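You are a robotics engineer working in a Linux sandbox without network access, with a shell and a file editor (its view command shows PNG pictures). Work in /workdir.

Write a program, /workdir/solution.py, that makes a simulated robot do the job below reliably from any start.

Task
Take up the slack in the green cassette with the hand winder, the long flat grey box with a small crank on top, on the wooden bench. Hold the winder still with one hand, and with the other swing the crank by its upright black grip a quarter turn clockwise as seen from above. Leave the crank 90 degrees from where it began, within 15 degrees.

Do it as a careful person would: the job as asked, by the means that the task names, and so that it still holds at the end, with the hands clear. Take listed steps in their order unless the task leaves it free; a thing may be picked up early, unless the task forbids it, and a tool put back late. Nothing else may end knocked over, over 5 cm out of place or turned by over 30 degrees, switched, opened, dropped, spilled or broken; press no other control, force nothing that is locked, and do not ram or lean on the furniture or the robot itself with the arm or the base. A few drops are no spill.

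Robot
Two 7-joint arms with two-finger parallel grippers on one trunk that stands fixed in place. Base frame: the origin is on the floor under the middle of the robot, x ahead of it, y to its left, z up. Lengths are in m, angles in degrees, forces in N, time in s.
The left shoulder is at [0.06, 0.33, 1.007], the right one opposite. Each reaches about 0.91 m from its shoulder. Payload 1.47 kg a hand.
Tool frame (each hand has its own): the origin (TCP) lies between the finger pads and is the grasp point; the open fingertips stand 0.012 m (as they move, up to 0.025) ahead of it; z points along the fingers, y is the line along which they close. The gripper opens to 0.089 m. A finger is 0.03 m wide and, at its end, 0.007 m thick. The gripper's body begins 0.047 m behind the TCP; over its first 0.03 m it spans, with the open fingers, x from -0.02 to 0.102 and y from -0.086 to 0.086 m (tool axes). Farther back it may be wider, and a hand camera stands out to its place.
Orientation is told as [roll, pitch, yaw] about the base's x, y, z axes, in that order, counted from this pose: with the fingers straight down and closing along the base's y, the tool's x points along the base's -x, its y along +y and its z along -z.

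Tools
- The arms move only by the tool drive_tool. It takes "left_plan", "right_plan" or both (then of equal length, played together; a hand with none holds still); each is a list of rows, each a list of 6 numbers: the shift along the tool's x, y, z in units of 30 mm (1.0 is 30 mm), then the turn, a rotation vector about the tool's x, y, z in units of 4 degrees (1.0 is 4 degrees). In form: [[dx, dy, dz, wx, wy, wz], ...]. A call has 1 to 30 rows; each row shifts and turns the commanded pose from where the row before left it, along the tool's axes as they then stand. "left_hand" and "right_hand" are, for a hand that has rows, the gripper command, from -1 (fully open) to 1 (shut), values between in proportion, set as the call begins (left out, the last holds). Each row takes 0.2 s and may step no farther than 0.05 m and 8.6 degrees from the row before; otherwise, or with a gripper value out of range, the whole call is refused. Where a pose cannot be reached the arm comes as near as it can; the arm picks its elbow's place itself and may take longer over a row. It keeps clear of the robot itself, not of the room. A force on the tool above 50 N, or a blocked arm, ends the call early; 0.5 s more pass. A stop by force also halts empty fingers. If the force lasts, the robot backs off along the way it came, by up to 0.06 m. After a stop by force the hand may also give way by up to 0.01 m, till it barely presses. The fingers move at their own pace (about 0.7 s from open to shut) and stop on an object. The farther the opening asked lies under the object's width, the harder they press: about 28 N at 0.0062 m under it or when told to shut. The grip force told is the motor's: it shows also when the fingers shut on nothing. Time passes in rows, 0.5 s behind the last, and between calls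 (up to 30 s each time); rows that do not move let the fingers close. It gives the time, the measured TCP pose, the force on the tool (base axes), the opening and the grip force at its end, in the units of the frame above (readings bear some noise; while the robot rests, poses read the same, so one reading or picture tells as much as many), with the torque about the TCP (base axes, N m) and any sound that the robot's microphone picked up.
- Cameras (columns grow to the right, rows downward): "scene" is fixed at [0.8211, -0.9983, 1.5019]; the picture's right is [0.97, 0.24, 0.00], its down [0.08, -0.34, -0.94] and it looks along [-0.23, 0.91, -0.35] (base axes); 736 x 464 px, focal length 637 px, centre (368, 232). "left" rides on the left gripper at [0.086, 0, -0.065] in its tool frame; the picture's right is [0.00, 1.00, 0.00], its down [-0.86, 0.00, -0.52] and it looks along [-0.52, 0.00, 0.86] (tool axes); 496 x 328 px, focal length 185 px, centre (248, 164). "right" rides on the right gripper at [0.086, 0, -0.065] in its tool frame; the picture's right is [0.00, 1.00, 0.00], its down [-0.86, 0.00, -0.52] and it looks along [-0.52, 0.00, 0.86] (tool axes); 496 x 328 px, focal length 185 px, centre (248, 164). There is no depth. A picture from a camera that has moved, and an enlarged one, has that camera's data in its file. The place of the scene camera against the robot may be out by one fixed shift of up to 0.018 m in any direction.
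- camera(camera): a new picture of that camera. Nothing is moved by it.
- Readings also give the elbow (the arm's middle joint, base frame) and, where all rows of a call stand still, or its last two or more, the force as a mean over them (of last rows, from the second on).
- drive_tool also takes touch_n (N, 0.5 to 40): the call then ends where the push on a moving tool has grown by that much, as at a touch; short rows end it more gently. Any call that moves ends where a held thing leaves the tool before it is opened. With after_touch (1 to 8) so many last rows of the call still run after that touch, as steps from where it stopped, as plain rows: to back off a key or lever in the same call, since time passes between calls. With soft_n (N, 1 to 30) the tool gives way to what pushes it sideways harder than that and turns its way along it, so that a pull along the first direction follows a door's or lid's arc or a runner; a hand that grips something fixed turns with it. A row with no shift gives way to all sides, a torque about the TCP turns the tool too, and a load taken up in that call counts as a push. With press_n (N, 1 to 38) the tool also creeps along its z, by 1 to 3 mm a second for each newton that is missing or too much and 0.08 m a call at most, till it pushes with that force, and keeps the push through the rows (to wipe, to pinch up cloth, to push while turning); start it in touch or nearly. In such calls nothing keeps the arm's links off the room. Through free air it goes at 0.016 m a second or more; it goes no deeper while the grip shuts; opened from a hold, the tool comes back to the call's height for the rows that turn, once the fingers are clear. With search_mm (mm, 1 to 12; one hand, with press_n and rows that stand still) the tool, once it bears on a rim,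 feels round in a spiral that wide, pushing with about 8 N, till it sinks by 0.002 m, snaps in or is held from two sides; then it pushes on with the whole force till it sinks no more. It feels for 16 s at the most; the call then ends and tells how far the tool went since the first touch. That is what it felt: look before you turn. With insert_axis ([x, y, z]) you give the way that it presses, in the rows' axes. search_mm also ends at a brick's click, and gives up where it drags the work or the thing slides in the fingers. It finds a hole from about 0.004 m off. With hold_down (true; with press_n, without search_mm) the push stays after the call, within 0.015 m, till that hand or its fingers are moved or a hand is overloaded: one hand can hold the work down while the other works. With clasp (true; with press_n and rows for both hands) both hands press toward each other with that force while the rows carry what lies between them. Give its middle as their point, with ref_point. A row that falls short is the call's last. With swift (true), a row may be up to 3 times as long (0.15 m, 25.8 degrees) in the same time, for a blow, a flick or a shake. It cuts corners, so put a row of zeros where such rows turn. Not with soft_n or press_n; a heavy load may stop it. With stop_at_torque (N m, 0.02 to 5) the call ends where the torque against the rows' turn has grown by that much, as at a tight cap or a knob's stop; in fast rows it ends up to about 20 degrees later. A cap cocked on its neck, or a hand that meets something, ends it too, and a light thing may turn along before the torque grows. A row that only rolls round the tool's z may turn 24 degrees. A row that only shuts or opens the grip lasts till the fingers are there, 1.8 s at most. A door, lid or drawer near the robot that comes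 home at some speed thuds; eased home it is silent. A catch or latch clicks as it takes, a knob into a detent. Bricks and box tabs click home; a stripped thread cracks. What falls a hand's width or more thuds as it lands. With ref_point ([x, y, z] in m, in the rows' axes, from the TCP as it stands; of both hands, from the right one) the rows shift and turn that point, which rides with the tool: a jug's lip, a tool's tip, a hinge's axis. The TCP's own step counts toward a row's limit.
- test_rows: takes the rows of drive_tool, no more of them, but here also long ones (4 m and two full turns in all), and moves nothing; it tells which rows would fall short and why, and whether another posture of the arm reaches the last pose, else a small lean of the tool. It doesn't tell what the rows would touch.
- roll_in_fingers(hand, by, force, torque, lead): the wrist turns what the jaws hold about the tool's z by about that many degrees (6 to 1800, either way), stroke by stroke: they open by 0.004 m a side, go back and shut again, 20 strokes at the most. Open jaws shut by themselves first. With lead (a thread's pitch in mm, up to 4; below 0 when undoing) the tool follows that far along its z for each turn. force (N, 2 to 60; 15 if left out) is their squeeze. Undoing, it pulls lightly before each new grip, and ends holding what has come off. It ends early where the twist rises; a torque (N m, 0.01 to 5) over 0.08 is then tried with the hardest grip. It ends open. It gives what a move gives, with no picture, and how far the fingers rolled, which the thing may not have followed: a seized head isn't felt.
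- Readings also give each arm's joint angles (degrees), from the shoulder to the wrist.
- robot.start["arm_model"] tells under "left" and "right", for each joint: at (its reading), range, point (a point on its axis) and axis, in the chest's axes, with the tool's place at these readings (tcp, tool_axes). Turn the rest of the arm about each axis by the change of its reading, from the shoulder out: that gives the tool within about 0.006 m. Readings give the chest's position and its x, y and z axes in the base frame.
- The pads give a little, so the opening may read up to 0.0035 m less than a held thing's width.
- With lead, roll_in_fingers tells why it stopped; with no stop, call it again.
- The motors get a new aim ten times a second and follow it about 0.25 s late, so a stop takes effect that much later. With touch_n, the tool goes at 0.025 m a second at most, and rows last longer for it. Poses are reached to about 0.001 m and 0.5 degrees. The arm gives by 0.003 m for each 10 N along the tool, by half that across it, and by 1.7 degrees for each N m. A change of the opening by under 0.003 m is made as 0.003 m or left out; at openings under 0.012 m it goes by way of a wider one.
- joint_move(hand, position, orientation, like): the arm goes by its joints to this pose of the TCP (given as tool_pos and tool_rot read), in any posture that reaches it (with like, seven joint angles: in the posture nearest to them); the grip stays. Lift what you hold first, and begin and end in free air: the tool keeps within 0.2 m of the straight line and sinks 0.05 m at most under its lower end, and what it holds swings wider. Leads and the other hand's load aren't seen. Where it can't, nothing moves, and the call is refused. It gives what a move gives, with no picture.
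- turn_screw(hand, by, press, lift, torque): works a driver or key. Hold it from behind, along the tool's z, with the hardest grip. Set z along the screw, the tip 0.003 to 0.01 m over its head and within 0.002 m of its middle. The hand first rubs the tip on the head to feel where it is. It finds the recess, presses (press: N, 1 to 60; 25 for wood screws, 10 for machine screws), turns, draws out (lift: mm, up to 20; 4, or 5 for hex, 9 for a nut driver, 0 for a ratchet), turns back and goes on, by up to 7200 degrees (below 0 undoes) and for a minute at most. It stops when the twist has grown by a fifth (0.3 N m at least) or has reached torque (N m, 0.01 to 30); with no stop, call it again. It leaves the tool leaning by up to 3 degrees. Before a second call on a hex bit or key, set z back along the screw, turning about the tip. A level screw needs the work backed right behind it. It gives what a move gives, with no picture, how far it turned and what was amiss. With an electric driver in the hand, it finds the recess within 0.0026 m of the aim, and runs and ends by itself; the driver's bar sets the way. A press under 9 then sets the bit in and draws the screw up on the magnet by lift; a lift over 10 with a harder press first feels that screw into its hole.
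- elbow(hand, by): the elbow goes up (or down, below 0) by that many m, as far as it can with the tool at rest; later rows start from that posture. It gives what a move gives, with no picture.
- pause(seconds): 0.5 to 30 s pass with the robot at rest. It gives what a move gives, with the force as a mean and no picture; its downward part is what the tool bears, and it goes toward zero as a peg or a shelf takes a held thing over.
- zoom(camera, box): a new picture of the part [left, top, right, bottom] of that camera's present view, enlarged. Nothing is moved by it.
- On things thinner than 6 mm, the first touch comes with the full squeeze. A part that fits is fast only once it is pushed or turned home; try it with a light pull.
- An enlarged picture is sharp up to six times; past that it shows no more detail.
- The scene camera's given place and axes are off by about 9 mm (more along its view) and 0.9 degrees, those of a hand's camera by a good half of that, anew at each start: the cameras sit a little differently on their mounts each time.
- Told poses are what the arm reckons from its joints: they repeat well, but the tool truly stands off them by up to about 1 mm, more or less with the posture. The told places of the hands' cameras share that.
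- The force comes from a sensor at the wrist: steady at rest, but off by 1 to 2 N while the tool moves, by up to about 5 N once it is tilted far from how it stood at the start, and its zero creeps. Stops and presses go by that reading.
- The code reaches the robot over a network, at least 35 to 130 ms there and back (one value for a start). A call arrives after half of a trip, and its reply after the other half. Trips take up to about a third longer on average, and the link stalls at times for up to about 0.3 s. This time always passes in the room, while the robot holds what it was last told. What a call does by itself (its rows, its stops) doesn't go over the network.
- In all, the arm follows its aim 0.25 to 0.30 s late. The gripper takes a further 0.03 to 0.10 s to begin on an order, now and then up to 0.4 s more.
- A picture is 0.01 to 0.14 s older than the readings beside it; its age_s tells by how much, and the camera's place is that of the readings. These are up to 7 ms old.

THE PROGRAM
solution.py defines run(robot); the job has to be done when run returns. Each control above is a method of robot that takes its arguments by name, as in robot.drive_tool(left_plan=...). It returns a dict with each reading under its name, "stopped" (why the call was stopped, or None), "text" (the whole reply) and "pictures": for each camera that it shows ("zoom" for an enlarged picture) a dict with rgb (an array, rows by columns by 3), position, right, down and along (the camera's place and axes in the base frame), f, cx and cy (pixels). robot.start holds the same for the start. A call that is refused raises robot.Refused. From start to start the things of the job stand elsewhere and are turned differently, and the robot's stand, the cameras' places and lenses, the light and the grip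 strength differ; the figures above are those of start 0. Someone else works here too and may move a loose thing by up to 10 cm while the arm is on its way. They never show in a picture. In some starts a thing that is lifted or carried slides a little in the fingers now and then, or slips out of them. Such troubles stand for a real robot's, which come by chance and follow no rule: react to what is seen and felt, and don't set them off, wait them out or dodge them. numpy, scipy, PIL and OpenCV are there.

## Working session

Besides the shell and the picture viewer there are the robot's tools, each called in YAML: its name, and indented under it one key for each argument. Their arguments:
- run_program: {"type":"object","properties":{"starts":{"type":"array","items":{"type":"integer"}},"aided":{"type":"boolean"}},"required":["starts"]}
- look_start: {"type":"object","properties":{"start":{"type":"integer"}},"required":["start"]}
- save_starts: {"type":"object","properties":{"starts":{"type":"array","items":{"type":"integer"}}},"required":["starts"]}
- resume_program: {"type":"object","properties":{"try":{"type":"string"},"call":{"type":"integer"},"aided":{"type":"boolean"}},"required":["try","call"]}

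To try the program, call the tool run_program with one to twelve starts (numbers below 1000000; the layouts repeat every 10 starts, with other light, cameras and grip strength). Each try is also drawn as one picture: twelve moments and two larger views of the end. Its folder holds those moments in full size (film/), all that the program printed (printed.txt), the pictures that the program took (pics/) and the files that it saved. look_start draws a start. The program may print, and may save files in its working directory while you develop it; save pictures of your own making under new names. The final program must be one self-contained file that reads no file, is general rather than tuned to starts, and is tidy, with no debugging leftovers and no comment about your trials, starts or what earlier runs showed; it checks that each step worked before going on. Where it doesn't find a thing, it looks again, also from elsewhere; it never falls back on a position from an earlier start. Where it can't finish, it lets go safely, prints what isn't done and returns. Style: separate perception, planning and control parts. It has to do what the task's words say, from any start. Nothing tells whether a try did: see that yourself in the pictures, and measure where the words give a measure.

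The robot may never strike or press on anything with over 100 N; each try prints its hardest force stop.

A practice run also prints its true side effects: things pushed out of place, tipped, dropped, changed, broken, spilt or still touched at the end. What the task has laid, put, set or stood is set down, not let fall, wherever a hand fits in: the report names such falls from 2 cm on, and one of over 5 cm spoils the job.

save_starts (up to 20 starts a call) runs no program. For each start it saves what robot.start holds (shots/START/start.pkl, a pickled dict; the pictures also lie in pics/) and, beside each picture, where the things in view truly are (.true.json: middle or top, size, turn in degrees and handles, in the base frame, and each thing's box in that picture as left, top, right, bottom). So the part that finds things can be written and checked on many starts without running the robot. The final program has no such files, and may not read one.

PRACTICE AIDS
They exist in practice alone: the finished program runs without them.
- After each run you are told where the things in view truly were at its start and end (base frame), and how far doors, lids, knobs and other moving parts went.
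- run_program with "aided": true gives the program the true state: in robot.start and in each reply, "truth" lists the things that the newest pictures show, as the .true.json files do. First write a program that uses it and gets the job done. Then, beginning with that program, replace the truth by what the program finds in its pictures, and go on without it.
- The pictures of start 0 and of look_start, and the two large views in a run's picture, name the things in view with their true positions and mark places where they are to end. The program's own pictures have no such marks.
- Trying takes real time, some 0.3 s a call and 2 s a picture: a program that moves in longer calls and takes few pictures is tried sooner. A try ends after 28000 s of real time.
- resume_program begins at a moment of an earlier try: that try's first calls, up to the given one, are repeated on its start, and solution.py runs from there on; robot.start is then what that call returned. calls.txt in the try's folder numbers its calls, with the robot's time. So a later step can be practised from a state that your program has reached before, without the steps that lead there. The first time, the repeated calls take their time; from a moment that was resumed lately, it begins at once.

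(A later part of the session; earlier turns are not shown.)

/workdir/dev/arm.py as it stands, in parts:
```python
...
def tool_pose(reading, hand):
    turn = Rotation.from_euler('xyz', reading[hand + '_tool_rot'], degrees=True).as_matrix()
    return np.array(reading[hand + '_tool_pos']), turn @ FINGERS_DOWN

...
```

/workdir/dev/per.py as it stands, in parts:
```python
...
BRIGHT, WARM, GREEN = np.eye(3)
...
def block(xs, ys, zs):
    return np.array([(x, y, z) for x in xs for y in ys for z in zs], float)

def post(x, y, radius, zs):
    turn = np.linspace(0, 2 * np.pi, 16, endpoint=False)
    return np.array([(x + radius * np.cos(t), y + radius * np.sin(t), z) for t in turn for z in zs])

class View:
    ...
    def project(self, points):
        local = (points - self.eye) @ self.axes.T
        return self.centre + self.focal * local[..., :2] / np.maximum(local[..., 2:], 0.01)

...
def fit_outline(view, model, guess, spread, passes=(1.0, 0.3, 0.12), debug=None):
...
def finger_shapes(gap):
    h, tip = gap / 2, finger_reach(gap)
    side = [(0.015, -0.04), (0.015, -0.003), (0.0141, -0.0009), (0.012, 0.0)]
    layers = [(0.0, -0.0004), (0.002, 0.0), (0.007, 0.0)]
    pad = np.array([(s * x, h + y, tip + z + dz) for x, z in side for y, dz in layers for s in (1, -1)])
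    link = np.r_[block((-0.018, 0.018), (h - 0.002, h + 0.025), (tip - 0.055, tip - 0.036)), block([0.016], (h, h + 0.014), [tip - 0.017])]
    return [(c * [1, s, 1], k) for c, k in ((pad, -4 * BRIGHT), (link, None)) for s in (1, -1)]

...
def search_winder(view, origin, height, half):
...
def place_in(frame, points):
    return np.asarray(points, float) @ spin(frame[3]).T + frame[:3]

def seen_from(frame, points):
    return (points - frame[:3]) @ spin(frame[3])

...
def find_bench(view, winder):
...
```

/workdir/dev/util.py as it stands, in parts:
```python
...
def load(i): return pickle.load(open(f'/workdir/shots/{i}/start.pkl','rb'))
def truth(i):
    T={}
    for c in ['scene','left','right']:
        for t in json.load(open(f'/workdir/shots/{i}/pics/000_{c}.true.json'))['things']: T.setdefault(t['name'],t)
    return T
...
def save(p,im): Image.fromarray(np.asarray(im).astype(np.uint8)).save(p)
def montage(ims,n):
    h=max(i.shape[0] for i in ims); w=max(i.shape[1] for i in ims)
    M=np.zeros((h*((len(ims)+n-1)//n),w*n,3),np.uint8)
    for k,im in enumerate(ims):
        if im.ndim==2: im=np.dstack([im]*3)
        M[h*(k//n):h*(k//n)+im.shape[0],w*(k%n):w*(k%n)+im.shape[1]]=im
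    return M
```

run_program:
  starts: [0,1,2,3,4,5,6,7,8,9,10,11]
  aided: true

```text
start 0: the program ran to its end; ended at 9 s after 4 calls; force stops 0; side effects: none; picture: runs/013_start0/film.png
truly, at the start (base frame, m): hand winder middle [0.753, 0.121, 0.87], turned -170.0 degrees; winder crank middle [0.653, 0.103, 0.908], turned to 0.0 degrees (shut 0.0, open 360.0)
truly, at the end (base frame, m): hand winder middle [0.753, 0.121, 0.87], turned -170.0 degrees; winder crank middle [0.653, 0.103, 0.908], turned to 0.0 degrees (shut 0.0, open 360.0); old mix cassette middle [0.802, 0.13, 0.891], turned -170.0 degrees; master cassette middle [0.73, -0.13, 0.856], turned -88.0 degrees; deck stop button middle [1.0, 0.088, 0.923], slid to -0.0 (shut 0.0, open 0.003); deck forward button middle [1.0, 0.126, 0.923], slid to -0.0 (shut 0.0, open 0.003); deck rewind button middle [1.0, 0.164, 0.923], slid to -0.0 (shut 0.0, open 0.003); deck play button middle [1.0, 0.202, 0.923], slid to -0.0 (shut 0.0, open 0.003); deck record button middle [1.0, 0.24, 0.923], slid to -0.0 (shut 0.0, open 0.003); deck power switch middle [1.035, 0.042, 0.926], slid to 0.0 (shut 0.0, open 0.014); tape bench first drawer middle [0.826, -0.025, 0.728], slid to 0.0 (shut 0.0, open 0.36); deck level knob middle [1.078, 0.035, 0.929], turned to 135.0 degrees (shut 0.0, open 270.0); duplicator power switch middle [1.022, -0.123, 0.931], slid to 0.0 (shut 0.0, open 0.014); cassette deck middle [1.07, 0.13, 0.893], turned -90.0 degrees; blank cassette middle [0.74, -0.26, 0.856], turned -88.0 degrees; deck lid middle [1.105, 0.175, 0.94], turned to -0.0 degrees (shut 0.0, open 100.0)
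truly, parts that move: winder crank turns from 0 (shut) to 360 (open) degrees: 0 at the start, 0 to 0 on the way, 0 at the end; deck stop button slides from 0 (shut) to 3 (open) mm: -0 at the start, -0 to -0 on the way, -0 at the end; deck forward button slides from 0 (shut) to 3 (open) mm: -0 at the start, -0 to -0 on the way, -0 at the end; deck rewind button slides from 0 (shut) to 3 (open) mm: -0 at the start, -0 to -0 on the way, -0 at the end; deck play button slides from 0 (shut) to 3 (open) mm: -0 at the start, -0 to -0 on the way, -0 at the end; deck record button slides from 0 (shut) to 3 (open) mm: -0 at the start, -0 to -0 on the way, -0 at the end; deck power switch slides from 0 (shut) to 14 (open) mm: 0 at the start, 0 to 0 on the way, 0 at the end; tape bench first drawer slides from 0 (shut) to 360 (open) mm: 0 at the start, 0 to 0 on the way, 0 at the end
0.7430793642997742 [7.59833540e-01 1.22149881e-01 8.85000000e-01 1.86000000e+02] [[ 37.   1.   4.  77.  -3.  90. -90.]
 [ 32.  20.   7.  68.  -6.  69. -43.]
 [ 27.  38.  10.  59.  -8.  48.   4.]] 0.057863380237784735 0.1369108660444627
6.0 [37.4, 1.3, 3.3, 77.1, -2.5, 90.1, -90.2] None
7.7 [33.1, 19.8, 5.5, 67.8, -4.9, 69.4, -43.8] None
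9.4 [26.9, 37.9, 10.1, 59.6, -8.2, 47.9, 3.8] None

start 1: the program ran to its end; ended at 10 s after 4 calls; force stops 0; side effects: none; picture: runs/013_start1/film.png
truly, at the start (base frame, m): hand winder middle [0.843, 0.122, 0.87], turned -73.0 degrees; winder crank middle [0.872, 0.024, 0.908], turned to -0.0 degrees (shut 0.0, open 360.0)
truly, at the end (base frame, m): hand winder middle [0.843, 0.122, 0.87], turned -73.0 degrees; winder crank middle [0.872, 0.024, 0.908], turned to -0.0 degrees (shut 0.0, open 360.0); old mix cassette middle [0.829, 0.17, 0.891], turned -73.0 degrees; deck stop button middle [1.0, 0.088, 0.923], slid to -0.0 (shut 0.0, open 0.003); deck forward button middle [1.0, 0.126, 0.923], slid to -0.0 (shut 0.0, open 0.003); deck rewind button middle [1.0, 0.164, 0.923], slid to -0.0 (shut 0.0, open 0.003); master cassette middle [0.73, -0.13, 0.856], turned -88.0 degrees; deck play button middle [1.0, 0.202, 0.923], slid to -0.0 (shut 0.0, open 0.003); deck power switch middle [1.035, 0.042, 0.926], slid to 0.0 (shut 0.0, open 0.014); deck record button middle [1.0, 0.24, 0.923], slid to -0.0 (shut 0.0, open 0.003); deck level knob middle [1.078, 0.035, 0.929], turned to 135.0 degrees (shut 0.0, open 270.0); duplicator power switch middle [1.022, -0.123, 0.931], slid to 0.0 (shut 0.0, open 0.014); cassette deck middle [1.07, 0.13, 0.893], turned -90.0 degrees; tape bench first drawer middle [0.826, -0.025, 0.728], slid to 0.0 (shut 0.0, open 0.36); deck lid middle [1.105, 0.175, 0.94], turned to -0.0 degrees (shut 0.0, open 100.0); blank cassette middle [0.74, -0.26, 0.856], turned -88.0 degrees
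truly, parts that move: winder crank turns from 0 (shut) to 360 (open) degrees: -0 at the start, -0 to -0 on the way, -0 at the end; deck stop button slides from 0 (shut) to 3 (open) mm: -0 at the start, -0 to -0 on the way, -0 at the end; deck forward button slides from 0 (shut) to 3 (open) mm: -0 at the start, -0 to -0 on the way, -0 at the end; deck rewind button slides from 0 (shut) to 3 (open) mm: -0 at the start, -0 to -0 on the way, -0 at the end; deck play button slides from 0 (shut) to 3 (open) mm: -0 at the start, -0 to -0 on the way, -0 at the end; deck power switch slides from 0 (shut) to 14 (open) mm: 0 at the start, 0 to 0 on the way, 0 at the end; deck record button slides from 0 (shut) to 3 (open) mm: -0 at the start, -0 to -0 on the way, -0 at the end; deck level knob turns from 0 (shut) to 270 (open) degrees: 135 at the start, 135 to 135 on the way, 135 at the end
0.7507675290107727 [8.42274828e-01 1.24701205e-01 8.85000000e-01 2.82000000e+02] [[ 49.  -1. -11.  88.  -9.  77. -92.]
 [ 36.  20.  -1.  75. -10.  55. -43.]
 [ 24.  41.  10.  62. -10.  33.   5.]] 0.0827814545556381 0.1567888762129561
6.2 [55.2, -0.4, -17.5, 87.8, -8.7, 76.9, -91.6] None
8.0 [36.0, 20.4, 0.1, 74.5, -9.9, 55.3, -42.8] None
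9.7 [24.1, 40.9, 9.9, 61.4, -9.8, 33.4, 4.5] None

start 2: the program ran to its end; ended at 10 s after 4 calls; force stops 0; side effects: none; picture: runs/013_start2/film.png
truly, at the start (base frame, m): hand winder middle [0.717, 0.089, 0.87], turned -97.0 degrees; winder crank middle [0.705, -0.012, 0.908], turned to 0.0 degrees (shut 0.0, open 360.0)
truly, at the end (base frame, m): hand winder middle [0.717, 0.089, 0.87], turned -97.0 degrees; winder crank middle [0.705, -0.012, 0.908], turned to 0.0 degrees (shut 0.0, open 360.0); old mix cassette middle [0.723, 0.139, 0.891], turned -97.0 degrees; master cassette middle [0.73, -0.13, 0.856], turned -88.0 degrees; deck stop button middle [1.0, 0.088, 0.923], slid to -0.0 (shut 0.0, open 0.003); deck forward button middle [1.0, 0.126, 0.923], slid to -0.0 (shut 0.0, open 0.003); deck rewind button middle [1.0, 0.164, 0.923], slid to -0.0 (shut 0.0, open 0.003); deck play button middle [1.0, 0.202, 0.923], slid to -0.0 (shut 0.0, open 0.003); deck power switch middle [1.035, 0.042, 0.926], slid to 0.0 (shut 0.0, open 0.014); deck record button middle [1.0, 0.24, 0.923], slid to -0.0 (shut 0.0, open 0.003); tape bench first drawer middle [0.826, -0.025, 0.728], slid to 0.0 (shut 0.0, open 0.36); blank cassette middle [0.74, -0.26, 0.856], turned -88.0 degrees; duplicator power switch middle [1.022, -0.123, 0.931], slid to 0.0 (shut 0.0, open 0.014); deck level knob middle [1.078, 0.035, 0.929], turned to 135.0 degrees (shut 0.0, open 270.0); cassette deck middle [1.07, 0.13, 0.893], turned -90.0 degrees
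truly, parts that move: winder crank turns from 0 (shut) to 360 (open) degrees: 0 at the start, 0 to 0 on the way, 0 at the end; deck stop button slides from 0 (shut) to 3 (open) mm: -0 at the start, -0 to -0 on the way, -0 at the end; deck forward button slides from 0 (shut) to 3 (open) mm: -0 at the start, -0 to -0 on the way, -0 at the end; deck rewind button slides from 0 (shut) to 3 (open) mm: -0 at the start, -0 to -0 on the way, -0 at the end; deck play button slides from 0 (shut) to 3 (open) mm: -0 at the start, -0 to -0 on the way, -0 at the end; deck power switch slides from 0 (shut) to 14 (open) mm: 0 at the start, 0 to 0 on the way, 0 at the end; deck record button slides from 0 (shut) to 3 (open) mm: -0 at the start, -0 to -0 on the way, -0 at the end; tape bench first drawer slides from 0 (shut) to 360 (open) mm: 0 at the start, 0 to 0 on the way, 0 at the end
0.7702847123146057 [7.21904147e-01 9.09823810e-02 8.85000000e-01 2.64000000e+02] [[ 38.   3.  -2.  79.  -4.  87. -95.]
 [ 32.  18.   4.  71.  -5.  70. -46.]
 [ 26.  33.  10.  63.  -7.  54.   3.]] 0.05484714673214749 0.10545697464762702
6.3 [41.7, 3.6, -5.7, 79.2, -3.1, 87.3, -95.2] None
8.1 [33.7, 18.7, 2.2, 70.9, -4.8, 70.8, -45.9] None
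9.9 [26.7, 33.1, 9.1, 64.0, -6.4, 53.1, 3.0] None

start 3: the program ran to its end; ended at 10 s after 4 calls; force stops 0; side effects: none; picture: runs/013_start3/film.png
truly, at the start (base frame, m): hand winder middle [0.782, 0.237, 0.87], turned -97.0 degrees; winder crank middle [0.769, 0.136, 0.908], turned to 0.0 degrees (shut 0.0, open 360.0)
truly, at the end (base frame, m): hand winder middle [0.782, 0.237, 0.87], turned -97.0 degrees; winder crank middle [0.769, 0.136, 0.908], turned to 0.0 degrees (shut 0.0, open 360.0); old mix cassette middle [0.788, 0.287, 0.891], turned -97.0 degrees; deck forward button middle [1.0, 0.176, 0.923], slid to -0.0 (shut 0.0, open 0.003); deck stop button middle [1.0, 0.138, 0.923], slid to -0.0 (shut 0.0, open 0.003); deck rewind button middle [1.0, 0.214, 0.923], slid to -0.0 (shut 0.0, open 0.003); deck play button middle [1.0, 0.252, 0.923], slid to -0.0 (shut 0.0, open 0.003); deck record button middle [1.0, 0.29, 0.923], slid to -0.0 (shut 0.0, open 0.003); deck power switch middle [1.035, 0.092, 0.926], slid to 0.0 (shut 0.0, open 0.014); tape bench first drawer middle [0.826, 0.025, 0.728], slid to 0.0 (shut 0.0, open 0.36); deck level knob middle [1.078, 0.085, 0.929], turned to 135.0 degrees (shut 0.0, open 270.0); cassette deck middle [1.07, 0.18, 0.893], turned -90.0 degrees; deck lid middle [1.105, 0.225, 0.94], turned to -0.0 degrees (shut 0.0, open 100.0); blank cassette middle [0.74, -0.21, 0.856], turned -88.0 degrees
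truly, parts that move: winder crank turns from 0 (shut) to 360 (open) degrees: 0 at the start, 0 to 0 on the way, 0 at the end; deck stop button slides from 0 (shut) to 3 (open) mm: -0 at the start, -0 to -0 on the way, -0 at the end; deck forward button slides from 0 (shut) to 3 (open) mm: -0 at the start, -0 to -0 on the way, -0 at the end; deck rewind button slides from 0 (shut) to 3 (open) mm: -0 at the start, -0 to -0 on the way, -0 at the end; deck play button slides from 0 (shut) to 3 (open) mm: -0 at the start, -0 to -0 on the way, -0 at the end; deck record button slides from 0 (shut) to 3 (open) mm: -0 at the start, -0 to -0 on the way, -0 at the end; tape bench first drawer slides from 0 (shut) to 360 (open) mm: 0 at the start, 0 to 0 on the way, 0 at the end; deck level knob turns from 0 (shut) to 270 (open) degrees: 135 at the start, 135 to 135 on the way, 135 at the end
0.7583513855934143 [7.69199060e-01 2.34826711e-01 8.85000000e-01 2.64000000e+02] [[ 35.   8.   4.  80.  -3.  77. -93.]
 [ 34.  25.   7.  70.  -7.  55. -44.]
 [ 33.  41.  10.  61. -10.  34.   5.]] 0.0848065887839472 0.12490295623512136
6.1 [36.4, 8.6, 3.0, 79.6, -3.2, 77.4, -93.1] None
7.8 [34.2, 25.0, 6.8, 70.1, -6.7, 55.3, -44.0] None
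9.6 [32.9, 41.6, 9.6, 60.1, -10.4, 34.0, 5.0] None

start 4: the program ran to its end; ended at 10 s after 4 calls; force stops 0; side effects: none; picture: runs/013_start4/film.png
truly, at the start (base frame, m): hand winder middle [0.612, -0.368, 0.87], turned -148.0 degrees; winder crank middle [0.525, -0.422, 0.908], turned to -0.0 degrees (shut 0.0, open 360.0); master cassette middle [0.389, -0.573, 0.856], turned -133.0 degrees; blank cassette middle [0.304, -0.672, 0.856], turned -133.0 degrees; old mix cassette middle [0.654, -0.342, 0.891], turned -148.0 degrees
truly, at the end (base frame, m): hand winder middle [0.612, -0.368, 0.87], turned -148.0 degrees; winder crank middle [0.525, -0.422, 0.908], turned to -0.0 degrees (shut 0.0, open 360.0); old mix cassette middle [0.654, -0.342, 0.891], turned -148.0 degrees; deck rewind button middle [0.788, -0.555, 0.923], slid to -0.0 (shut 0.0, open 0.003); deck forward button middle [0.761, -0.582, 0.923], slid to -0.0 (shut 0.0, open 0.003); deck play button middle [0.815, -0.529, 0.923], slid to -0.0 (shut 0.0, open 0.003); deck stop button middle [0.734, -0.609, 0.923], slid to -0.0 (shut 0.0, open 0.003); deck record button middle [0.842, -0.502, 0.923], slid to -0.0 (shut 0.0, open 0.003); master cassette middle [0.389, -0.573, 0.856], turned -133.0 degrees; deck power switch middle [0.726, -0.667, 0.926], slid to 0.0 (shut 0.0, open 0.014); tape bench first drawer middle [0.531, -0.566, 0.728], slid to 0.0 (shut 0.0, open 0.36); cassette deck middle [0.813, -0.629, 0.893], turned -135.0 degrees; deck level knob middle [0.752, -0.702, 0.929], turned to 135.0 degrees (shut 0.0, open 270.0); deck lid middle [0.87, -0.622, 0.94], turned to -0.0 degrees (shut 0.0, open 100.0)
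truly, parts that move: winder crank turns from 0 (shut) to 360 (open) degrees: -0 at the start, -0 to -0 on the way, -0 at the end; deck stop button slides from 0 (shut) to 3 (open) mm: -0 at the start, -0 to -0 on the way, -0 at the end; deck forward button slides from 0 (shut) to 3 (open) mm: -0 at the start, -0 to -0 on the way, -0 at the end; deck rewind button slides from 0 (shut) to 3 (open) mm: -0 at the start, -0 to -0 on the way, -0 at the end; deck play button slides from 0 (shut) to 3 (open) mm: -0 at the start, -0 to -0 on the way, -0 at the end; deck record button slides from 0 (shut) to 3 (open) mm: -0 at the start, -0 to -0 on the way, -0 at the end; deck level knob turns from 0 (shut) to 270 (open) degrees: 135 at the start, 135 to 135 on the way, 135 at the end; tape bench first drawer slides from 0 (shut) to 360 (open) mm: 0 at the start, 0 to 0 on the way, 0 at the end
0.7839754223823547 [  0.60820646  -0.36361147   0.885      210.        ] [[-43. -23.  19. 106.   9.  85.  98.]
 [-29. -20.  15. 116.   7.  63.  47.]
 [-15. -16.  10. 126.   5.  41.  -3.]] 0.10550155836534744 0.18570900294086798
6.1 [-42.8, -22.9, 19.5, 106.4, 9.1, 85.1, 97.5] None
8.0 [-27.4, -19.4, 13.8, 116.0, 6.4, 62.7, 47.5] None
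9.9 [-15.0, -16.2, 10.4, 125.3, 5.1, 40.9, -3.6] None

start 5: the program ran to its end; ended at 10 s after 4 calls; force stops 0; side effects: none; picture: runs/013_start5/film.png
truly, at the start (base frame, m): hand winder middle [0.855, -0.016, 0.87], turned -94.0 degrees; winder crank middle [0.847, -0.118, 0.908], turned to 0.0 degrees (shut 0.0, open 360.0)
truly, at the end (base frame, m): hand winder middle [0.855, -0.016, 0.87], turned -94.0 degrees; winder crank middle [0.847, -0.118, 0.908], turned to 0.0 degrees (shut 0.0, open 360.0); old mix cassette middle [0.859, 0.034, 0.891], turned -94.0 degrees; master cassette middle [0.73, -0.13, 0.856], turned -88.0 degrees; duplicator power switch middle [1.022, -0.123, 0.931], slid to 0.0 (shut 0.0, open 0.014); deck stop button middle [1.0, 0.088, 0.923], slid to -0.0 (shut 0.0, open 0.003); deck power switch middle [1.035, 0.042, 0.926], slid to 0.0 (shut 0.0, open 0.014); deck forward button middle [1.0, 0.126, 0.923], slid to -0.0 (shut 0.0, open 0.003); blank cassette middle [0.74, -0.26, 0.856], turned -88.0 degrees; deck rewind button middle [1.0, 0.164, 0.923], slid to -0.0 (shut 0.0, open 0.003); deck level knob middle [1.078, 0.035, 0.929], turned to 135.0 degrees (shut 0.0, open 270.0); tape bench first drawer middle [0.826, -0.025, 0.728], slid to 0.0 (shut 0.0, open 0.36); deck play button middle [1.0, 0.202, 0.923], slid to -0.0 (shut 0.0, open 0.003); cassette master lid middle [1.119, -0.16, 0.945], turned to -0.0 degrees (shut 0.0, open 100.0); cassette deck middle [1.07, 0.13, 0.893], turned -90.0 degrees; deck record button middle [1.0, 0.24, 0.923], slid to -0.0 (shut 0.0, open 0.003)
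truly, parts that move: winder crank turns from 0 (shut) to 360 (open) degrees: 0 at the start, 0 to 0 on the way, 0 at the end; duplicator power switch slides from 0 (shut) to 14 (open) mm: 0 at the start, 0 to 0 on the way, 0 at the end; deck stop button slides from 0 (shut) to 3 (open) mm: -0 at the start, -0 to -0 on the way, -0 at the end; deck power switch slides from 0 (shut) to 14 (open) mm: 0 at the start, 0 to 0 on the way, 0 at the end; deck forward button slides from 0 (shut) to 3 (open) mm: -0 at the start, -0 to -0 on the way, -0 at the end; deck rewind button slides from 0 (shut) to 3 (open) mm: -0 at the start, -0 to -0 on the way, -0 at the end; deck level knob turns from 0 (shut) to 270 (open) degrees: 135 at the start, 135 to 135 on the way, 135 at the end; tape bench first drawer slides from 0 (shut) to 360 (open) mm: 0 at the start, 0 to 0 on the way, 0 at the end
0.7356082201004028 [ 8.42728191e-01 -2.22675657e-02  8.85000000e-01  2.64000000e+02] [[  50.  -12.  -22.   72.  -10.   90. -101.]
 [  25.   15.   -2.   67.   -9.   61.  -44.]
 [  16.   41.   10.   55.   -9.   50.    4.]] 0.10217782097931036 0.1220567353141352
6.2 [52.8, -12.0, -23.1, 72.5, -11.0, 89.5, -100.6] None
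8.1 [24.9, 15.2, -1.8, 67.4, -10.0, 60.7, -43.7] None
9.9 [16.4, 40.5, 9.3, 55.2, -8.0, 49.8, 3.6] None

start 6: the program ran to its end; ended at 10 s after 4 calls; force stops 0; side effects: none; picture: runs/013_start6/film.png
truly, at the start (base frame, m): hand winder middle [0.811, -0.058, 0.87], turned -158.0 degrees; winder crank middle [0.716, -0.096, 0.908], turned to -0.0 degrees (shut 0.0, open 360.0)
truly, at the end (base frame, m): hand winder middle [0.811, -0.058, 0.87], turned -158.0 degrees; winder crank middle [0.716, -0.096, 0.908], turned to -0.0 degrees (shut 0.0, open 360.0); old mix cassette middle [0.857, -0.04, 0.891], turned -158.0 degrees; deck rewind button middle [0.965, -0.237, 0.923], slid to -0.0 (shut 0.0, open 0.003); deck forward button middle [0.938, -0.264, 0.923], slid to -0.0 (shut 0.0, open 0.003); deck play button middle [0.991, -0.21, 0.923], slid to -0.0 (shut 0.0, open 0.003); deck stop button middle [0.911, -0.291, 0.923], slid to -0.0 (shut 0.0, open 0.003); deck record button middle [1.018, -0.183, 0.923], slid to -0.0 (shut 0.0, open 0.003); deck power switch middle [0.903, -0.348, 0.926], slid to 0.0 (shut 0.0, open 0.014); master cassette middle [0.566, -0.254, 0.856], turned -133.0 degrees; cassette deck middle [0.99, -0.311, 0.893], turned -135.0 degrees; deck level knob middle [0.929, -0.384, 0.929], turned to 135.0 degrees (shut 0.0, open 270.0); deck lid middle [1.047, -0.304, 0.94], turned to -0.0 degrees (shut 0.0, open 100.0); tape bench first drawer middle [0.708, -0.248, 0.728], slid to 0.0 (shut 0.0, open 0.36)
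truly, parts that move: winder crank turns from 0 (shut) to 360 (open) degrees: -0 at the start, -0 to -0 on the way, -0 at the end; deck rewind button slides from 0 (shut) to 3 (open) mm: -0 at the start, -0 to -0 on the way, -0 at the end; deck forward button slides from 0 (shut) to 3 (open) mm: -0 at the start, -0 to -0 on the way, -0 at the end; deck play button slides from 0 (shut) to 3 (open) mm: -0 at the start, -0 to -0 on the way, -0 at the end; deck stop button slides from 0 (shut) to 3 (open) mm: -0 at the start, -0 to -0 on the way, -0 at the end; deck record button slides from 0 (shut) to 3 (open) mm: -0 at the start, -0 to -0 on the way, -0 at the end; deck power switch slides from 0 (shut) to 14 (open) mm: 0 at the start, 0 to 0 on the way, 0 at the end; deck level knob turns from 0 (shut) to 270 (open) degrees: 135 at the start, 135 to 135 on the way, 135 at the end
0.774297297000885 [ 8.08220812e-01 -4.55870015e-02  8.85000000e-01  2.04000000e+02] [[  56.  -13.  -25.   67.  -12.   96. -100.]
 [  28.   14.   -4.   65.  -10.   68.  -44.]
 [  15.   39.   10.   55.   -8.   57.    3.]] 0.10550155836534789 0.15739172845384997
6.0 [54.0, -12.2, -23.3, 67.1, -11.2, 96.3, -100.1] None
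8.0 [27.2, 14.0, -3.3, 64.6, -9.8, 67.9, -43.7] None
9.7 [16.1, 38.6, 8.7, 55.0, -6.8, 56.9, 2.9] None

start 7: the program ran to its end; ended at 10 s after 4 calls; force stops 0; side effects: none; picture: runs/013_start7/film.png
truly, at the start (base frame, m): hand winder middle [0.697, 0.157, 0.87], turned -85.0 degrees; winder crank middle [0.706, 0.055, 0.908], turned to -0.0 degrees (shut 0.0, open 360.0)
truly, at the end (base frame, m): hand winder middle [0.697, 0.157, 0.87], turned -85.0 degrees; winder crank middle [0.706, 0.055, 0.908], turned to -0.0 degrees (shut 0.0, open 360.0); old mix cassette middle [0.692, 0.207, 0.891], turned -85.0 degrees; master cassette middle [0.68, -0.08, 0.856], turned -88.0 degrees; deck stop button middle [0.95, 0.138, 0.923], slid to -0.0 (shut 0.0, open 0.003); deck forward button middle [0.95, 0.176, 0.923], slid to -0.0 (shut 0.0, open 0.003); deck rewind button middle [0.95, 0.214, 0.923], slid to -0.0 (shut 0.0, open 0.003); deck play button middle [0.95, 0.252, 0.923], slid to -0.0 (shut 0.0, open 0.003); deck power switch middle [0.985, 0.092, 0.926], slid to 0.0 (shut 0.0, open 0.014); deck record button middle [0.95, 0.29, 0.923], slid to -0.0 (shut 0.0, open 0.003); tape bench first drawer middle [0.776, 0.025, 0.728], slid to 0.0 (shut 0.0, open 0.36); deck level knob middle [1.028, 0.085, 0.929], turned to 135.0 degrees (shut 0.0, open 270.0); duplicator power switch middle [0.972, -0.073, 0.931], slid to 0.0 (shut 0.0, open 0.014); cassette deck middle [1.02, 0.18, 0.893], turned -90.0 degrees; blank cassette middle [0.69, -0.21, 0.856], turned -88.0 degrees; deck lid middle [1.055, 0.225, 0.94], turned to -0.0 degrees (shut 0.0, open 100.0)
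truly, parts that move: winder crank turns from 0 (shut) to 360 (open) degrees: -0 at the start, -0 to -0 on the way, -0 at the end; deck stop button slides from 0 (shut) to 3 (open) mm: -0 at the start, -0 to -0 on the way, -0 at the end; deck forward button slides from 0 (shut) to 3 (open) mm: -0 at the start, -0 to -0 on the way, -0 at the end; deck rewind button slides from 0 (shut) to 3 (open) mm: -0 at the start, -0 to -0 on the way, -0 at the end; deck play button slides from 0 (shut) to 3 (open) mm: -0 at the start, -0 to -0 on the way, -0 at the end; deck power switch slides from 0 (shut) to 14 (open) mm: 0 at the start, 0 to 0 on the way, 0 at the end; deck record button slides from 0 (shut) to 3 (open) mm: -0 at the start, -0 to -0 on the way, -0 at the end; tape bench first drawer slides from 0 (shut) to 360 (open) mm: 0 at the start, 0 to 0 on the way, 0 at the end
0.7849293351173401 [7.03519149e-01 1.60473364e-01 8.85000000e-01 2.76000000e+02] [[  36.   -5.   -1.   65.   -2.   94. -100.]
 [  26.   19.    8.   61.   -5.   68.  -44.]
 [  32.   42.   10.   50.   -8.   59.    3.]] 0.10550155836534789 0.11519602742589628
6.1 [31.6, -5.5, 2.4, 64.8, -1.8, 94.1, -99.9] None
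8.0 [26.1, 19.0, 7.7, 60.9, -5.3, 67.6, -43.5] None
9.7 [33.7, 41.9, 7.4, 49.3, -6.0, 59.1, 2.5] None

start 8: the program ran to its end; ended at 10 s after 4 calls; force stops 0; side effects: none; picture: runs/013_start8/film.png
truly, at the start (base frame, m): hand winder middle [0.79, 0.241, 0.87], turned -99.0 degrees; winder crank middle [0.774, 0.14, 0.908], turned to 0.0 degrees (shut 0.0, open 360.0)
truly, at the end (base frame, m): hand winder middle [0.79, 0.241, 0.87], turned -99.0 degrees; winder crank middle [0.774, 0.14, 0.908], turned to 0.0 degrees (shut 0.0, open 360.0); old mix cassette middle [0.798, 0.29, 0.891], turned -99.0 degrees; deck forward button middle [1.0, 0.176, 0.923], slid to -0.0 (shut 0.0, open 0.003); master cassette middle [0.73, -0.08, 0.856], turned -88.0 degrees; deck rewind button middle [1.0, 0.214, 0.923], slid to -0.0 (shut 0.0, open 0.003); deck stop button middle [1.0, 0.138, 0.923], slid to -0.0 (shut 0.0, open 0.003); deck play button middle [1.0, 0.252, 0.923], slid to -0.0 (shut 0.0, open 0.003); deck record button middle [1.0, 0.29, 0.923], slid to -0.0 (shut 0.0, open 0.003); deck power switch middle [1.035, 0.092, 0.926], slid to 0.0 (shut 0.0, open 0.014); tape bench first drawer middle [0.826, 0.025, 0.728], slid to 0.0 (shut 0.0, open 0.36); deck level knob middle [1.078, 0.085, 0.929], turned to 135.0 degrees (shut 0.0, open 270.0); cassette deck middle [1.07, 0.18, 0.893], turned -90.0 degrees; deck lid middle [1.105, 0.225, 0.94], turned to -0.0 degrees (shut 0.0, open 100.0); duplicator power switch middle [1.022, -0.073, 0.931], slid to 0.0 (shut 0.0, open 0.014)
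truly, parts that move: winder crank turns from 0 (shut) to 360 (open) degrees: 0 at the start, 0 to 0 on the way, 0 at the end; deck stop button slides from 0 (shut) to 3 (open) mm: -0 at the start, -0 to -0 on the way, -0 at the end; deck forward button slides from 0 (shut) to 3 (open) mm: -0 at the start, -0 to -0 on the way, -0 at the end; deck rewind button slides from 0 (shut) to 3 (open) mm: -0 at the start, -0 to -0 on the way, -0 at the end; deck play button slides from 0 (shut) to 3 (open) mm: -0 at the start, -0 to -0 on the way, -0 at the end; deck record button slides from 0 (shut) to 3 (open) mm: -0 at the start, -0 to -0 on the way, -0 at the end; deck power switch slides from 0 (shut) to 14 (open) mm: 0 at the start, 0 to 0 on the way, 0 at the end; tape bench first drawer slides from 0 (shut) to 360 (open) mm: 0 at the start, 0 to 0 on the way, 0 at the end
0.774316668510437 [7.68198958e-01 2.38639909e-01 8.85000000e-01 2.58000000e+02] [[ 34.  10.  10.  66. -18.  88. -88.]
 [ 34.  26.   6.  64. -14.  59. -41.]
 [ 33.  42.  10.  60. -10.  34.   5.]] 0.08632483813005154 0.11506140103012703
6.3 [34.6, 10.0, 10.1, 65.1, -18.1, 88.2, -87.8] None
8.0 [34.0, 25.8, 5.4, 63.7, -13.4, 59.2, -41.6] None
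9.7 [32.8, 42.2, 10.1, 59.2, -10.4, 34.4, 4.9] None

start 9: the program ran to its end; ended at 10 s after 4 calls; force stops 0; side effects: none; picture: runs/013_start9/film.png
truly, at the start (base frame, m): hand winder middle [0.787, 0.171, 0.87], turned -75.0 degrees; winder crank middle [0.814, 0.073, 0.908], turned to -0.0 degrees (shut 0.0, open 360.0)
truly, at the end (base frame, m): hand winder middle [0.787, 0.171, 0.87], turned -75.0 degrees; winder crank middle [0.814, 0.073, 0.908], turned to -0.0 degrees (shut 0.0, open 360.0); old mix cassette middle [0.774, 0.219, 0.891], turned -75.0 degrees; deck forward button middle [1.0, 0.126, 0.923], slid to -0.0 (shut 0.0, open 0.003); deck stop button middle [1.0, 0.088, 0.923], slid to -0.0 (shut 0.0, open 0.003); deck rewind button middle [1.0, 0.164, 0.923], slid to -0.0 (shut 0.0, open 0.003); deck play button middle [1.0, 0.202, 0.923], slid to -0.0 (shut 0.0, open 0.003); master cassette middle [0.73, -0.13, 0.856], turned -88.0 degrees; deck record button middle [1.0, 0.24, 0.923], slid to -0.0 (shut 0.0, open 0.003); deck power switch middle [1.035, 0.042, 0.926], slid to 0.0 (shut 0.0, open 0.014); tape bench first drawer middle [0.826, -0.025, 0.728], slid to 0.0 (shut 0.0, open 0.36); deck level knob middle [1.078, 0.035, 0.929], turned to 135.0 degrees (shut 0.0, open 270.0); cassette deck middle [1.07, 0.13, 0.893], turned -90.0 degrees; deck lid middle [1.105, 0.175, 0.94], turned to -0.0 degrees (shut 0.0, open 100.0); blank cassette middle [0.74, -0.26, 0.856], turned -88.0 degrees
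truly, parts that move: winder crank turns from 0 (shut) to 360 (open) degrees: -0 at the start, -0 to -0 on the way, -0 at the end; deck stop button slides from 0 (shut) to 3 (open) mm: -0 at the start, -0 to -0 on the way, -0 at the end; deck forward button slides from 0 (shut) to 3 (open) mm: -0 at the start, -0 to -0 on the way, -0 at the end; deck rewind button slides from 0 (shut) to 3 (open) mm: -0 at the start, -0 to -0 on the way, -0 at the end; deck play button slides from 0 (shut) to 3 (open) mm: -0 at the start, -0 to -0 on the way, -0 at the end; deck record button slides from 0 (shut) to 3 (open) mm: -0 at the start, -0 to -0 on the way, -0 at the end; tape bench first drawer slides from 0 (shut) to 360 (open) mm: 0 at the start, 0 to 0 on the way, 0 at the end; deck level knob turns from 0 (shut) to 270 (open) degrees: 135 at the start, 135 to 135 on the way, 135 at the end
0.7566478252410889 [7.80599745e-01 1.64753472e-01 8.85000000e-01 2.82000000e+02] [[ 40.   6.  -3.  80.  -4.  81. -94.]
 [ 35.  23.   4.  69.  -7.  61. -45.]
 [ 29.  41.  10.  58.  -9.  41.   4.]] 0.07842432240927844 0.1203711120618134
6.0 [44.0, 6.1, -6.5, 79.8, -3.8, 81.2, -94.0] None
7.8 [35.3, 23.1, 2.7, 69.6, -6.3, 60.7, -44.7] None
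9.7 [29.0, 41.0, 9.7, 57.8, -9.2, 41.9, 4.2] None

start 10: the program ran to its end; ended at 10 s after 4 calls; force stops 0; side effects: none; picture: runs/013_start10/film.png
truly, at the start (base frame, m): hand winder middle [0.753, 0.121, 0.87], turned -170.0 degrees; winder crank middle [0.653, 0.103, 0.908], turned to 0.0 degrees (shut 0.0, open 360.0)
truly, at the end (base frame, m): hand winder middle [0.753, 0.121, 0.87], turned -170.0 degrees; winder crank middle [0.653, 0.103, 0.908], turned to 0.0 degrees (shut 0.0, open 360.0); old mix cassette middle [0.802, 0.13, 0.891], turned -170.0 degrees; master cassette middle [0.73, -0.13, 0.856], turned -88.0 degrees; deck stop button middle [1.0, 0.088, 0.923], slid to -0.0 (shut 0.0, open 0.003); deck forward button middle [1.0, 0.126, 0.923], slid to -0.0 (shut 0.0, open 0.003); deck rewind button middle [1.0, 0.164, 0.923], slid to -0.0 (shut 0.0, open 0.003); deck play button middle [1.0, 0.202, 0.923], slid to -0.0 (shut 0.0, open 0.003); deck power switch middle [1.035, 0.042, 0.926], slid to 0.0 (shut 0.0, open 0.014); deck record button middle [1.0, 0.24, 0.923], slid to -0.0 (shut 0.0, open 0.003); tape bench first drawer middle [0.826, -0.025, 0.728], slid to 0.0 (shut 0.0, open 0.36); deck level knob middle [1.078, 0.035, 0.929], turned to 135.0 degrees (shut 0.0, open 270.0); duplicator power switch middle [1.022, -0.123, 0.931], slid to 0.0 (shut 0.0, open 0.014); cassette deck middle [1.07, 0.13, 0.893], turned -90.0 degrees; blank cassette middle [0.74, -0.26, 0.856], turned -88.0 degrees; deck lid middle [1.105, 0.175, 0.94], turned to -0.0 degrees (shut 0.0, open 100.0)
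truly, parts that move: winder crank turns from 0 (shut) to 360 (open) degrees: 0 at the start, 0 to 0 on the way, 0 at the end; deck stop button slides from 0 (shut) to 3 (open) mm: -0 at the start, -0 to -0 on the way, -0 at the end; deck forward button slides from 0 (shut) to 3 (open) mm: -0 at the start, -0 to -0 on the way, -0 at the end; deck rewind button slides from 0 (shut) to 3 (open) mm: -0 at the start, -0 to -0 on the way, -0 at the end; deck play button slides from 0 (shut) to 3 (open) mm: -0 at the start, -0 to -0 on the way, -0 at the end; deck record button slides from 0 (shut) to 3 (open) mm: -0 at the start, -0 to -0 on the way, -0 at the end; tape bench first drawer slides from 0 (shut) to 360 (open) mm: 0 at the start, 0 to 0 on the way, 0 at the end; deck level knob turns from 0 (shut) to 270 (open) degrees: 135 at the start, 135 to 135 on the way, 135 at the end
0.7504280209541321 [7.61528080e-01 1.19806041e-01 8.85000000e-01 1.92000000e+02] [[ 39.  -1.  -4.  59.  -3.  93. -97.]
 [ 25.  19.   7.  63.  -6.  62. -42.]
 [ 27.  38.  10.  59.  -8.  48.   4.]] 0.09031294496926136 0.09457850448003993
6.2 [39.6, -1.0, -4.2, 59.6, -2.6, 93.1, -96.8] None
8.0 [25.1, 19.3, 6.3, 63.3, -5.5, 61.6, -41.8] None
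9.8 [27.5, 38.0, 8.8, 59.3, -7.2, 48.0, 3.4] None

start 11: the program ran to its end; ended at 10 s after 4 calls; force stops 0; side effects: none; picture: runs/013_start11/film.png
truly, at the start (base frame, m): hand winder middle [0.843, 0.122, 0.87], turned -73.0 degrees; winder crank middle [0.872, 0.024, 0.908], turned to -0.0 degrees (shut 0.0, open 360.0)
truly, at the end (base frame, m): hand winder middle [0.843, 0.122, 0.87], turned -73.0 degrees; winder crank middle [0.872, 0.024, 0.908], turned to -0.0 degrees (shut 0.0, open 360.0); old mix cassette middle [0.829, 0.17, 0.891], turned -73.0 degrees; deck stop button middle [1.0, 0.088, 0.923], slid to -0.0 (shut 0.0, open 0.003); deck forward button middle [1.0, 0.126, 0.923], slid to -0.0 (shut 0.0, open 0.003); deck rewind button middle [1.0, 0.164, 0.923], slid to -0.0 (shut 0.0, open 0.003); deck play button middle [1.0, 0.202, 0.923], slid to -0.0 (shut 0.0, open 0.003); deck power switch middle [1.035, 0.042, 0.926], slid to 0.0 (shut 0.0, open 0.014); master cassette middle [0.73, -0.13, 0.856], turned -88.0 degrees; deck record button middle [1.0, 0.24, 0.923], slid to -0.0 (shut 0.0, open 0.003); deck level knob middle [1.078, 0.035, 0.929], turned to 135.0 degrees (shut 0.0, open 270.0); cassette deck middle [1.07, 0.13, 0.893], turned -90.0 degrees; duplicator power switch middle [1.022, -0.123, 0.931], slid to 0.0 (shut 0.0, open 0.014); tape bench first drawer middle [0.826, -0.025, 0.728], slid to 0.0 (shut 0.0, open 0.36); deck lid middle [1.105, 0.175, 0.94], turned to -0.0 degrees (shut 0.0, open 100.0); blank cassette middle [0.74, -0.26, 0.856], turned -88.0 degrees
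truly, parts that move: winder crank turns from 0 (shut) to 360 (open) degrees: -0 at the start, -0 to -0 on the way, -0 at the end; deck stop button slides from 0 (shut) to 3 (open) mm: -0 at the start, -0 to -0 on the way, -0 at the end; deck forward button slides from 0 (shut) to 3 (open) mm: -0 at the start, -0 to -0 on the way, -0 at the end; deck rewind button slides from 0 (shut) to 3 (open) mm: -0 at the start, -0 to -0 on the way, -0 at the end; deck play button slides from 0 (shut) to 3 (open) mm: -0 at the start, -0 to -0 on the way, -0 at the end; deck power switch slides from 0 (shut) to 14 (open) mm: 0 at the start, 0 to 0 on the way, 0 at the end; deck record button slides from 0 (shut) to 3 (open) mm: -0 at the start, -0 to -0 on the way, -0 at the end; tape bench first drawer slides from 0 (shut) to 360 (open) mm: 0 at the start, 0 to 0 on the way, 0 at the end
0.7570237517356873 [8.33618000e-01 1.26950502e-01 8.85000000e-01 2.82000000e+02] [[  54.   -5.  -22.   63.  -10.   91. -102.]
 [  32.   24.   -3.   55.  -10.   61.  -45.]
 [  27.   51.   10.   41.  -10.   49.    3.]] 0.09962901185753367 0.15122171567493414
6.0 [60.2, -5.5, -27.1, 62.9, -11.0, 91.1, -101.4] None
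8.0 [32.4, 23.8, -2.8, 55.4, -9.8, 60.9, -44.7] None
9.7 [27.2, 51.6, 8.7, 39.5, -8.6, 49.5, 2.9] None
```

```bash
cd /workdir/dev; cat >> per.py <<'E'

PIVOT = np.array([0.08, 0.0, 0.0])
CRANK_RADIUS = 0.038

def winder_shapes(state, eye):
    """state: x, y, z, yaw, crank angle (clockwise), cassette shift x, y, turn"""
    frame = state[:4]
    eye = seen_from(frame, eye)
    body = np.concatenate([block((-0.13 + dx, 0.13 - dx), (-0.055 + dy, 0.055 - dy), (-dz, -0.032 + dz))
                           for dx, dy, dz in set(itertools.permutations((0, 0.005, 0.005))) | set(itertools.permutations((0.0015, 0.0015, 0.005)))])
    tray = block((-0.112, 0.012), (-0.04, 0.04), [0.0])
    for axis, middle, half in ((0, -0.05, 0.062), (1, 0.0, 0.04)):
        for side in (1, -1):
            beyond = side * (eye[axis] - middle) - half
            tray[side * (tray[:, axis] - middle) > 0, axis] -= side * max(beyond, 0) * 0.006 / (eye[2] - 0.006)
    cassette = np.array([-0.05 + state[5], state[6], 0.012, state[7]])
    crank = np.r_[PIVOT, -state[4]]
    shapes = [(body, -4 * WARM), (tray, -3 * BRIGHT),
              (place_in(cassette, block((-0.05, 0.05), (-0.032, 0.032), (-0.012, 0))), 2 * GREEN),
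              (place_in(cassette, block((-0.044, 0.044), (-0.0145, 0.028), [0])), 1.5 * BRIGHT),
              (place_in(crank, block((-0.009, 0.044), (-0.007, 0.007), (0.014, 0.02))), None),
              (place_in(crank, post(CRANK_RADIUS, 0, 0.008, (0.02, 0.059))), -4 * BRIGHT)]
    return [(place_in(frame, corners), contrast) for corners, contrast in shapes]
E
sed -i '1i import itertools' per.py
cat > t_fine.py <<'E'
from util import *
from arm import *
import time,glob,sys
np.set_printoptions(precision=1,suppress=True,linewidth=170)
BENCH={L:np.array(v) for Ls,v in (((0,1,2,5,9),(0.66,0.295,0.85,0)),((3,8),(0.66,0.345,0.85,0)),((7,),(0.61,0.345,0.85,0)),((4,),(0.64,-0.222,0.85,-45)),((6,),(0.817,0.096,0.85,-45))) for L in Ls}
def calibrate(s,h):
    p,R=tool_pose(s,h); sh=finger_shapes(s[h+'_finger_gap'])
    return fit_outline(View(s['pictures'][h]),lambda o:[((k-o)@R.T+p,w) for k,w in sh],[0,0,0],[0.004]*3)[0]
def handview(r,h,off):
    p,R=tool_pose(r,h); v=View(r['pictures'][h],R@off); v.covers=[k@R.T+p for k,_ in finger_shapes(r[h+'_finger_gap'])]; return v
def draw(rgb,d,k=1.3):
    im=cv2.resize(rgb,None,fx=k,fy=k,interpolation=cv2.INTER_CUBIC); im=(255*(im/255)**0.7).astype(np.uint8)
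    for u,s in zip(d['px'],d['s']): im[int((u[1]+.5)*k),int((u[0]+.5)*k)]=(0,255,255) if s>0.1 else (255,0,0)
    return im
if __name__=='__main__':
  A=[]
  for i in range(12):
    s,r=pickle.load(open(f'/workdir/runs/013_start{i}/survey.pkl','rb')); T=truth(i)['hand winder']; w=np.r_[T['centre'][:2],0.885,T['yaw']]
    off=calibrate(s,'right'); off2=calibrate(r,'right'); v=handview(r,'right',off)
    sc,g=search_winder(v,w+0.03,0.893,0.3); g[2]=0.885; d={}
    t0=time.time()
    st,q,n=fit_outline(v,lambda x:winder_shapes(x,v.eye),np.r_[g,0,0,0,0],[0.005,0.005,0.008,3,5,0.001,0.001,0.5],debug=d)
    t1=time.time()
    b=find_bench(v,st[:4])
    e=st[:4]-w; e[3]=(e[3]+180)%360-180
    print(i,off*1000,off2*1000,'%.2f'%sc,e*[1000,1000,1000,1],st[4:]*[1,1000,1000,1],(q*100).round(),'bench',(b-BENCH[i%10])*[1000,1000,1000,1],'%.1f %.1f'%(t1-t0,time.time()-t1))
    im=draw(r['pictures']['right']['rgb'],d)
    cv2.polylines(im,[np.int32(1.3*v.project(place_in(b,[(0.3,0,0),(0,0,0),(0,-0.5,0)])))],False,(255,0,255))
    A.append(im)
  save('/tmp/a.png',montage(A,3))
E
python t_fine.py
```

```text
Traceback (most recent call last):
  File "/workdir/dev/t_fine.py", line 19, in <module>
    off=calibrate(s,'right'); off2=calibrate(r,'right'); v=handview(r,'right',off)
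                                   ~~~~~~~~~^^^^^^^^^^^
  File "/workdir/dev/t_fine.py", line 7, in calibrate
    p,R=tool_pose(s,h); sh=finger_shapes(s[h+'_finger_gap'])
        ~~~~~~~~~^^^^^
  File "/workdir/dev/arm.py", line 31, in tool_pose
    turn = Rotation.from_euler('xyz', reading[hand + '_tool_rot'], degrees=True).as_matrix()
                                      ~~~~~~~^^^^^^^^^^^^^^^^^^^^
KeyError: 'right_tool_rot'
```

View /tmp/a.png

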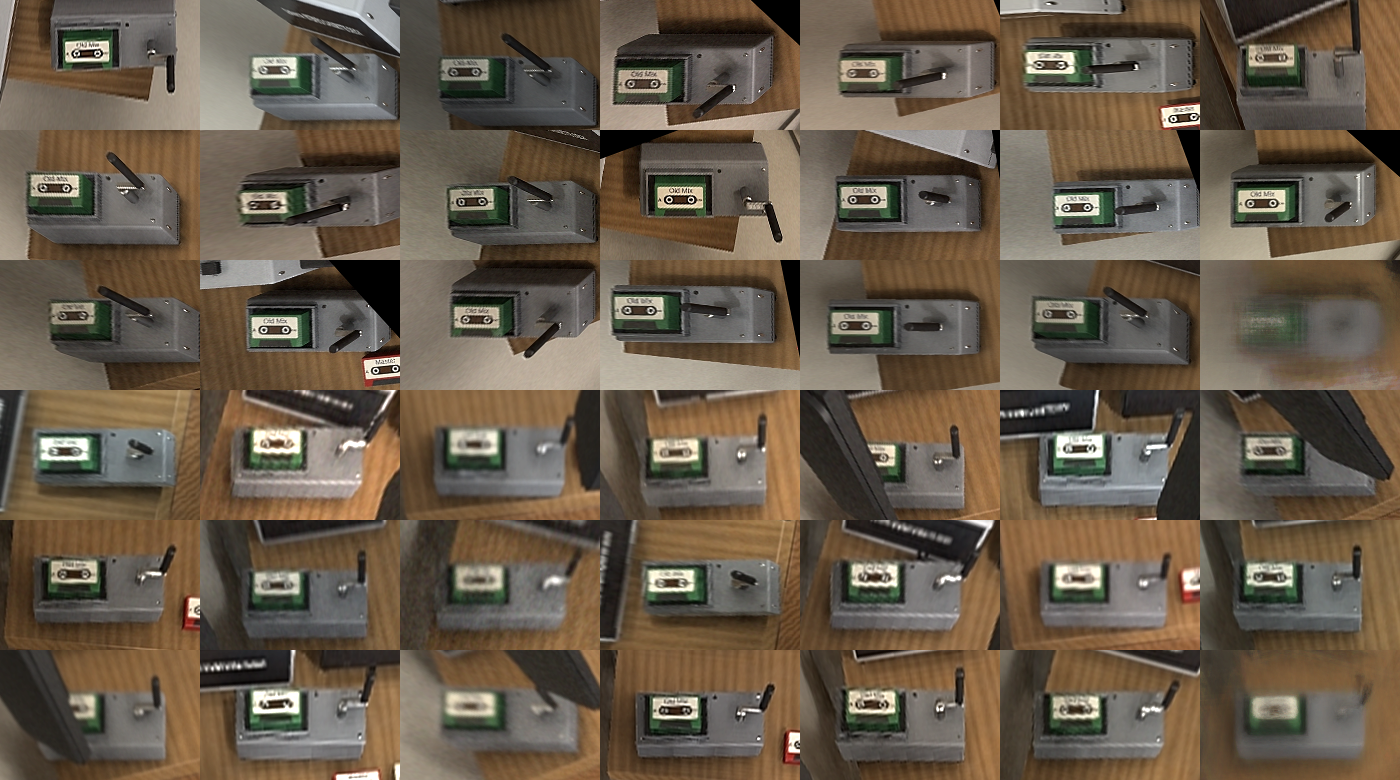

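```bash
cd /workdir/dev; python - <<'E'
s=open('t_fine.py').read()
s=s.replace("def draw(","""def complete(s,r,h,gap=0.0888):
    p,R=tool_pose(s,h); a=View(s['pictures'][h]); b=View(r['pictures'][h]); M=b.axes.T@a.axes
    r=dict(r); r[h+'_tool_pos']=b.eye+M@(p-a.eye); r[h+'_tool_rot']=Rotation.from_matrix(M@R@FINGERS_DOWN).as_euler('xyz',degrees=True); r[h+'_finger_gap']=gap; return r
def draw(""").replace("    off=calibrate(s,'right')","    r=complete(s,r,'right'); off=calibrate(s,'right')")
open('t_fine.py','w').write(s)
E
rm /tmp/a.png; python t_fine.py
```

```text
0 [-0.1 -0.6 -0.4] [-0.1 -0.7 -1. ] 0.83 [-3.  -1.   1.7  1.3] [-0.3  0.1  0.4  0.1] [50. 60. 26. 55.  0. 36.] bench [-15.9  -6.6   1.7   2. ] 0.2 0.9
1 [ 0.4 -1.6 -1.7] [ 0.6 -1.6 -2. ] 0.81 [-2.5  0.7  1.6  0.1] [-1.2  0.4 -0.4  0.1] [53. 61. 34. 53.  0. 33.] bench [232.4  59.5   1.6 -70. ] 0.1 1.0
2 [1.4 2.8 1.7] [1.5 2.8 1.7] 0.78 [ 0.7 -2.1  2.5 -0.1] [ 0.4  0.5 -0.3 -0.1] [53. 63. 28. 56.  0. 61.] bench [-2.7  1.   2.5 -1. ] 0.2 1.0
3 [-5.2 -2.9  4.5] [-5.1 -2.9  4.4] 0.77 [ 1.7 -2.7  2.5 -0.6] [-0.4  0.6 -0.7  0. ] [50. 56. 36. 52.  0. 40.] bench [241.5  68.4   2.5 -70. ] 0.2 1.0
4 [ 2.  -1.7 -0.7] [ 1.9 -1.7 -0.7] 0.80 [-0.3  2.   3.3 -0.2] [-0.4  0.7 -0.3  0.1] [47. 61. 29. 54.  0. 39.] bench [-5.5  6.4  3.3  1. ] 0.2 1.0
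5 [-5.5  0.  10.1] [-5.4  0.  10. ] 0.83 [-3.8 -1.4  1.8 -0.5] [-1.3  0.4  0.8 -0. ] [53. 65. 29. 57.  0. 38.] bench [-8.8 -4.4  1.8  0. ] 0.2 1.0
6 [ 1.2 -2.9 -5.5] [ 2.  -3.2 -6.1] 0.80 [ 2.5  0.8  3.  -0.2] [0.  0.3 0.3 0. ] [44. 62. 25. 53.  0. 44.] bench [ 2.2 13.6  3.  -1. ] 0.2 1.0
7 [-1.3 -5.   0.6] [-1.3 -5.   0.5] 0.85 [ 0.8 -2.9  0.9 -0.2] [ 0.6  0.2 -0.4 -0. ] [54. 64. 28. 53.  0. 56.] bench [-11.4  -4.6   0.9   1. ] 0.2 0.9
8 [-3.3 -0.1  7.4] [-3.3 -0.2  7.6] 0.77 [-3.  -2.1  3.2 -0.2] [-2.1  0.7  0.   0.1] [44. 54. 28. 47.  0. 30.] bench [234.9  65.2   3.2 -70. ] 0.2 0.9
9 [-3.7 -3.5  4.8] [-3.6 -3.5  4.8] 0.78 [-1.9  1.6  5.   0.6] [-0.9  1.1 -0.8  0. ] [49. 59. 35. 53.  0. 33.] bench [237.9  59.1   5.  -70. ] 0.1 0.7
10 [ 2.2 -4.6  5.4] [ 2.2 -4.7  5.5] 0.82 [-1.4 -0.1  2.6 -0.4] [-0.   0.1  0.7 -0. ] [46. 58. 21. 51.  0. 26.] bench [-2.   9.2  2.6 -2. ] 0.1 0.8
11 [ 5.5  2.7 -7. ] [ 5.5  2.6 -7. ] 0.83 [-1.6 -0.7  4.6  0. ] [-1.1  0.6 -0.2  0. ] [54. 62. 30. 55.  0. 33.] bench [233.3  58.    4.6 -70. ] 0.1 0.8
```

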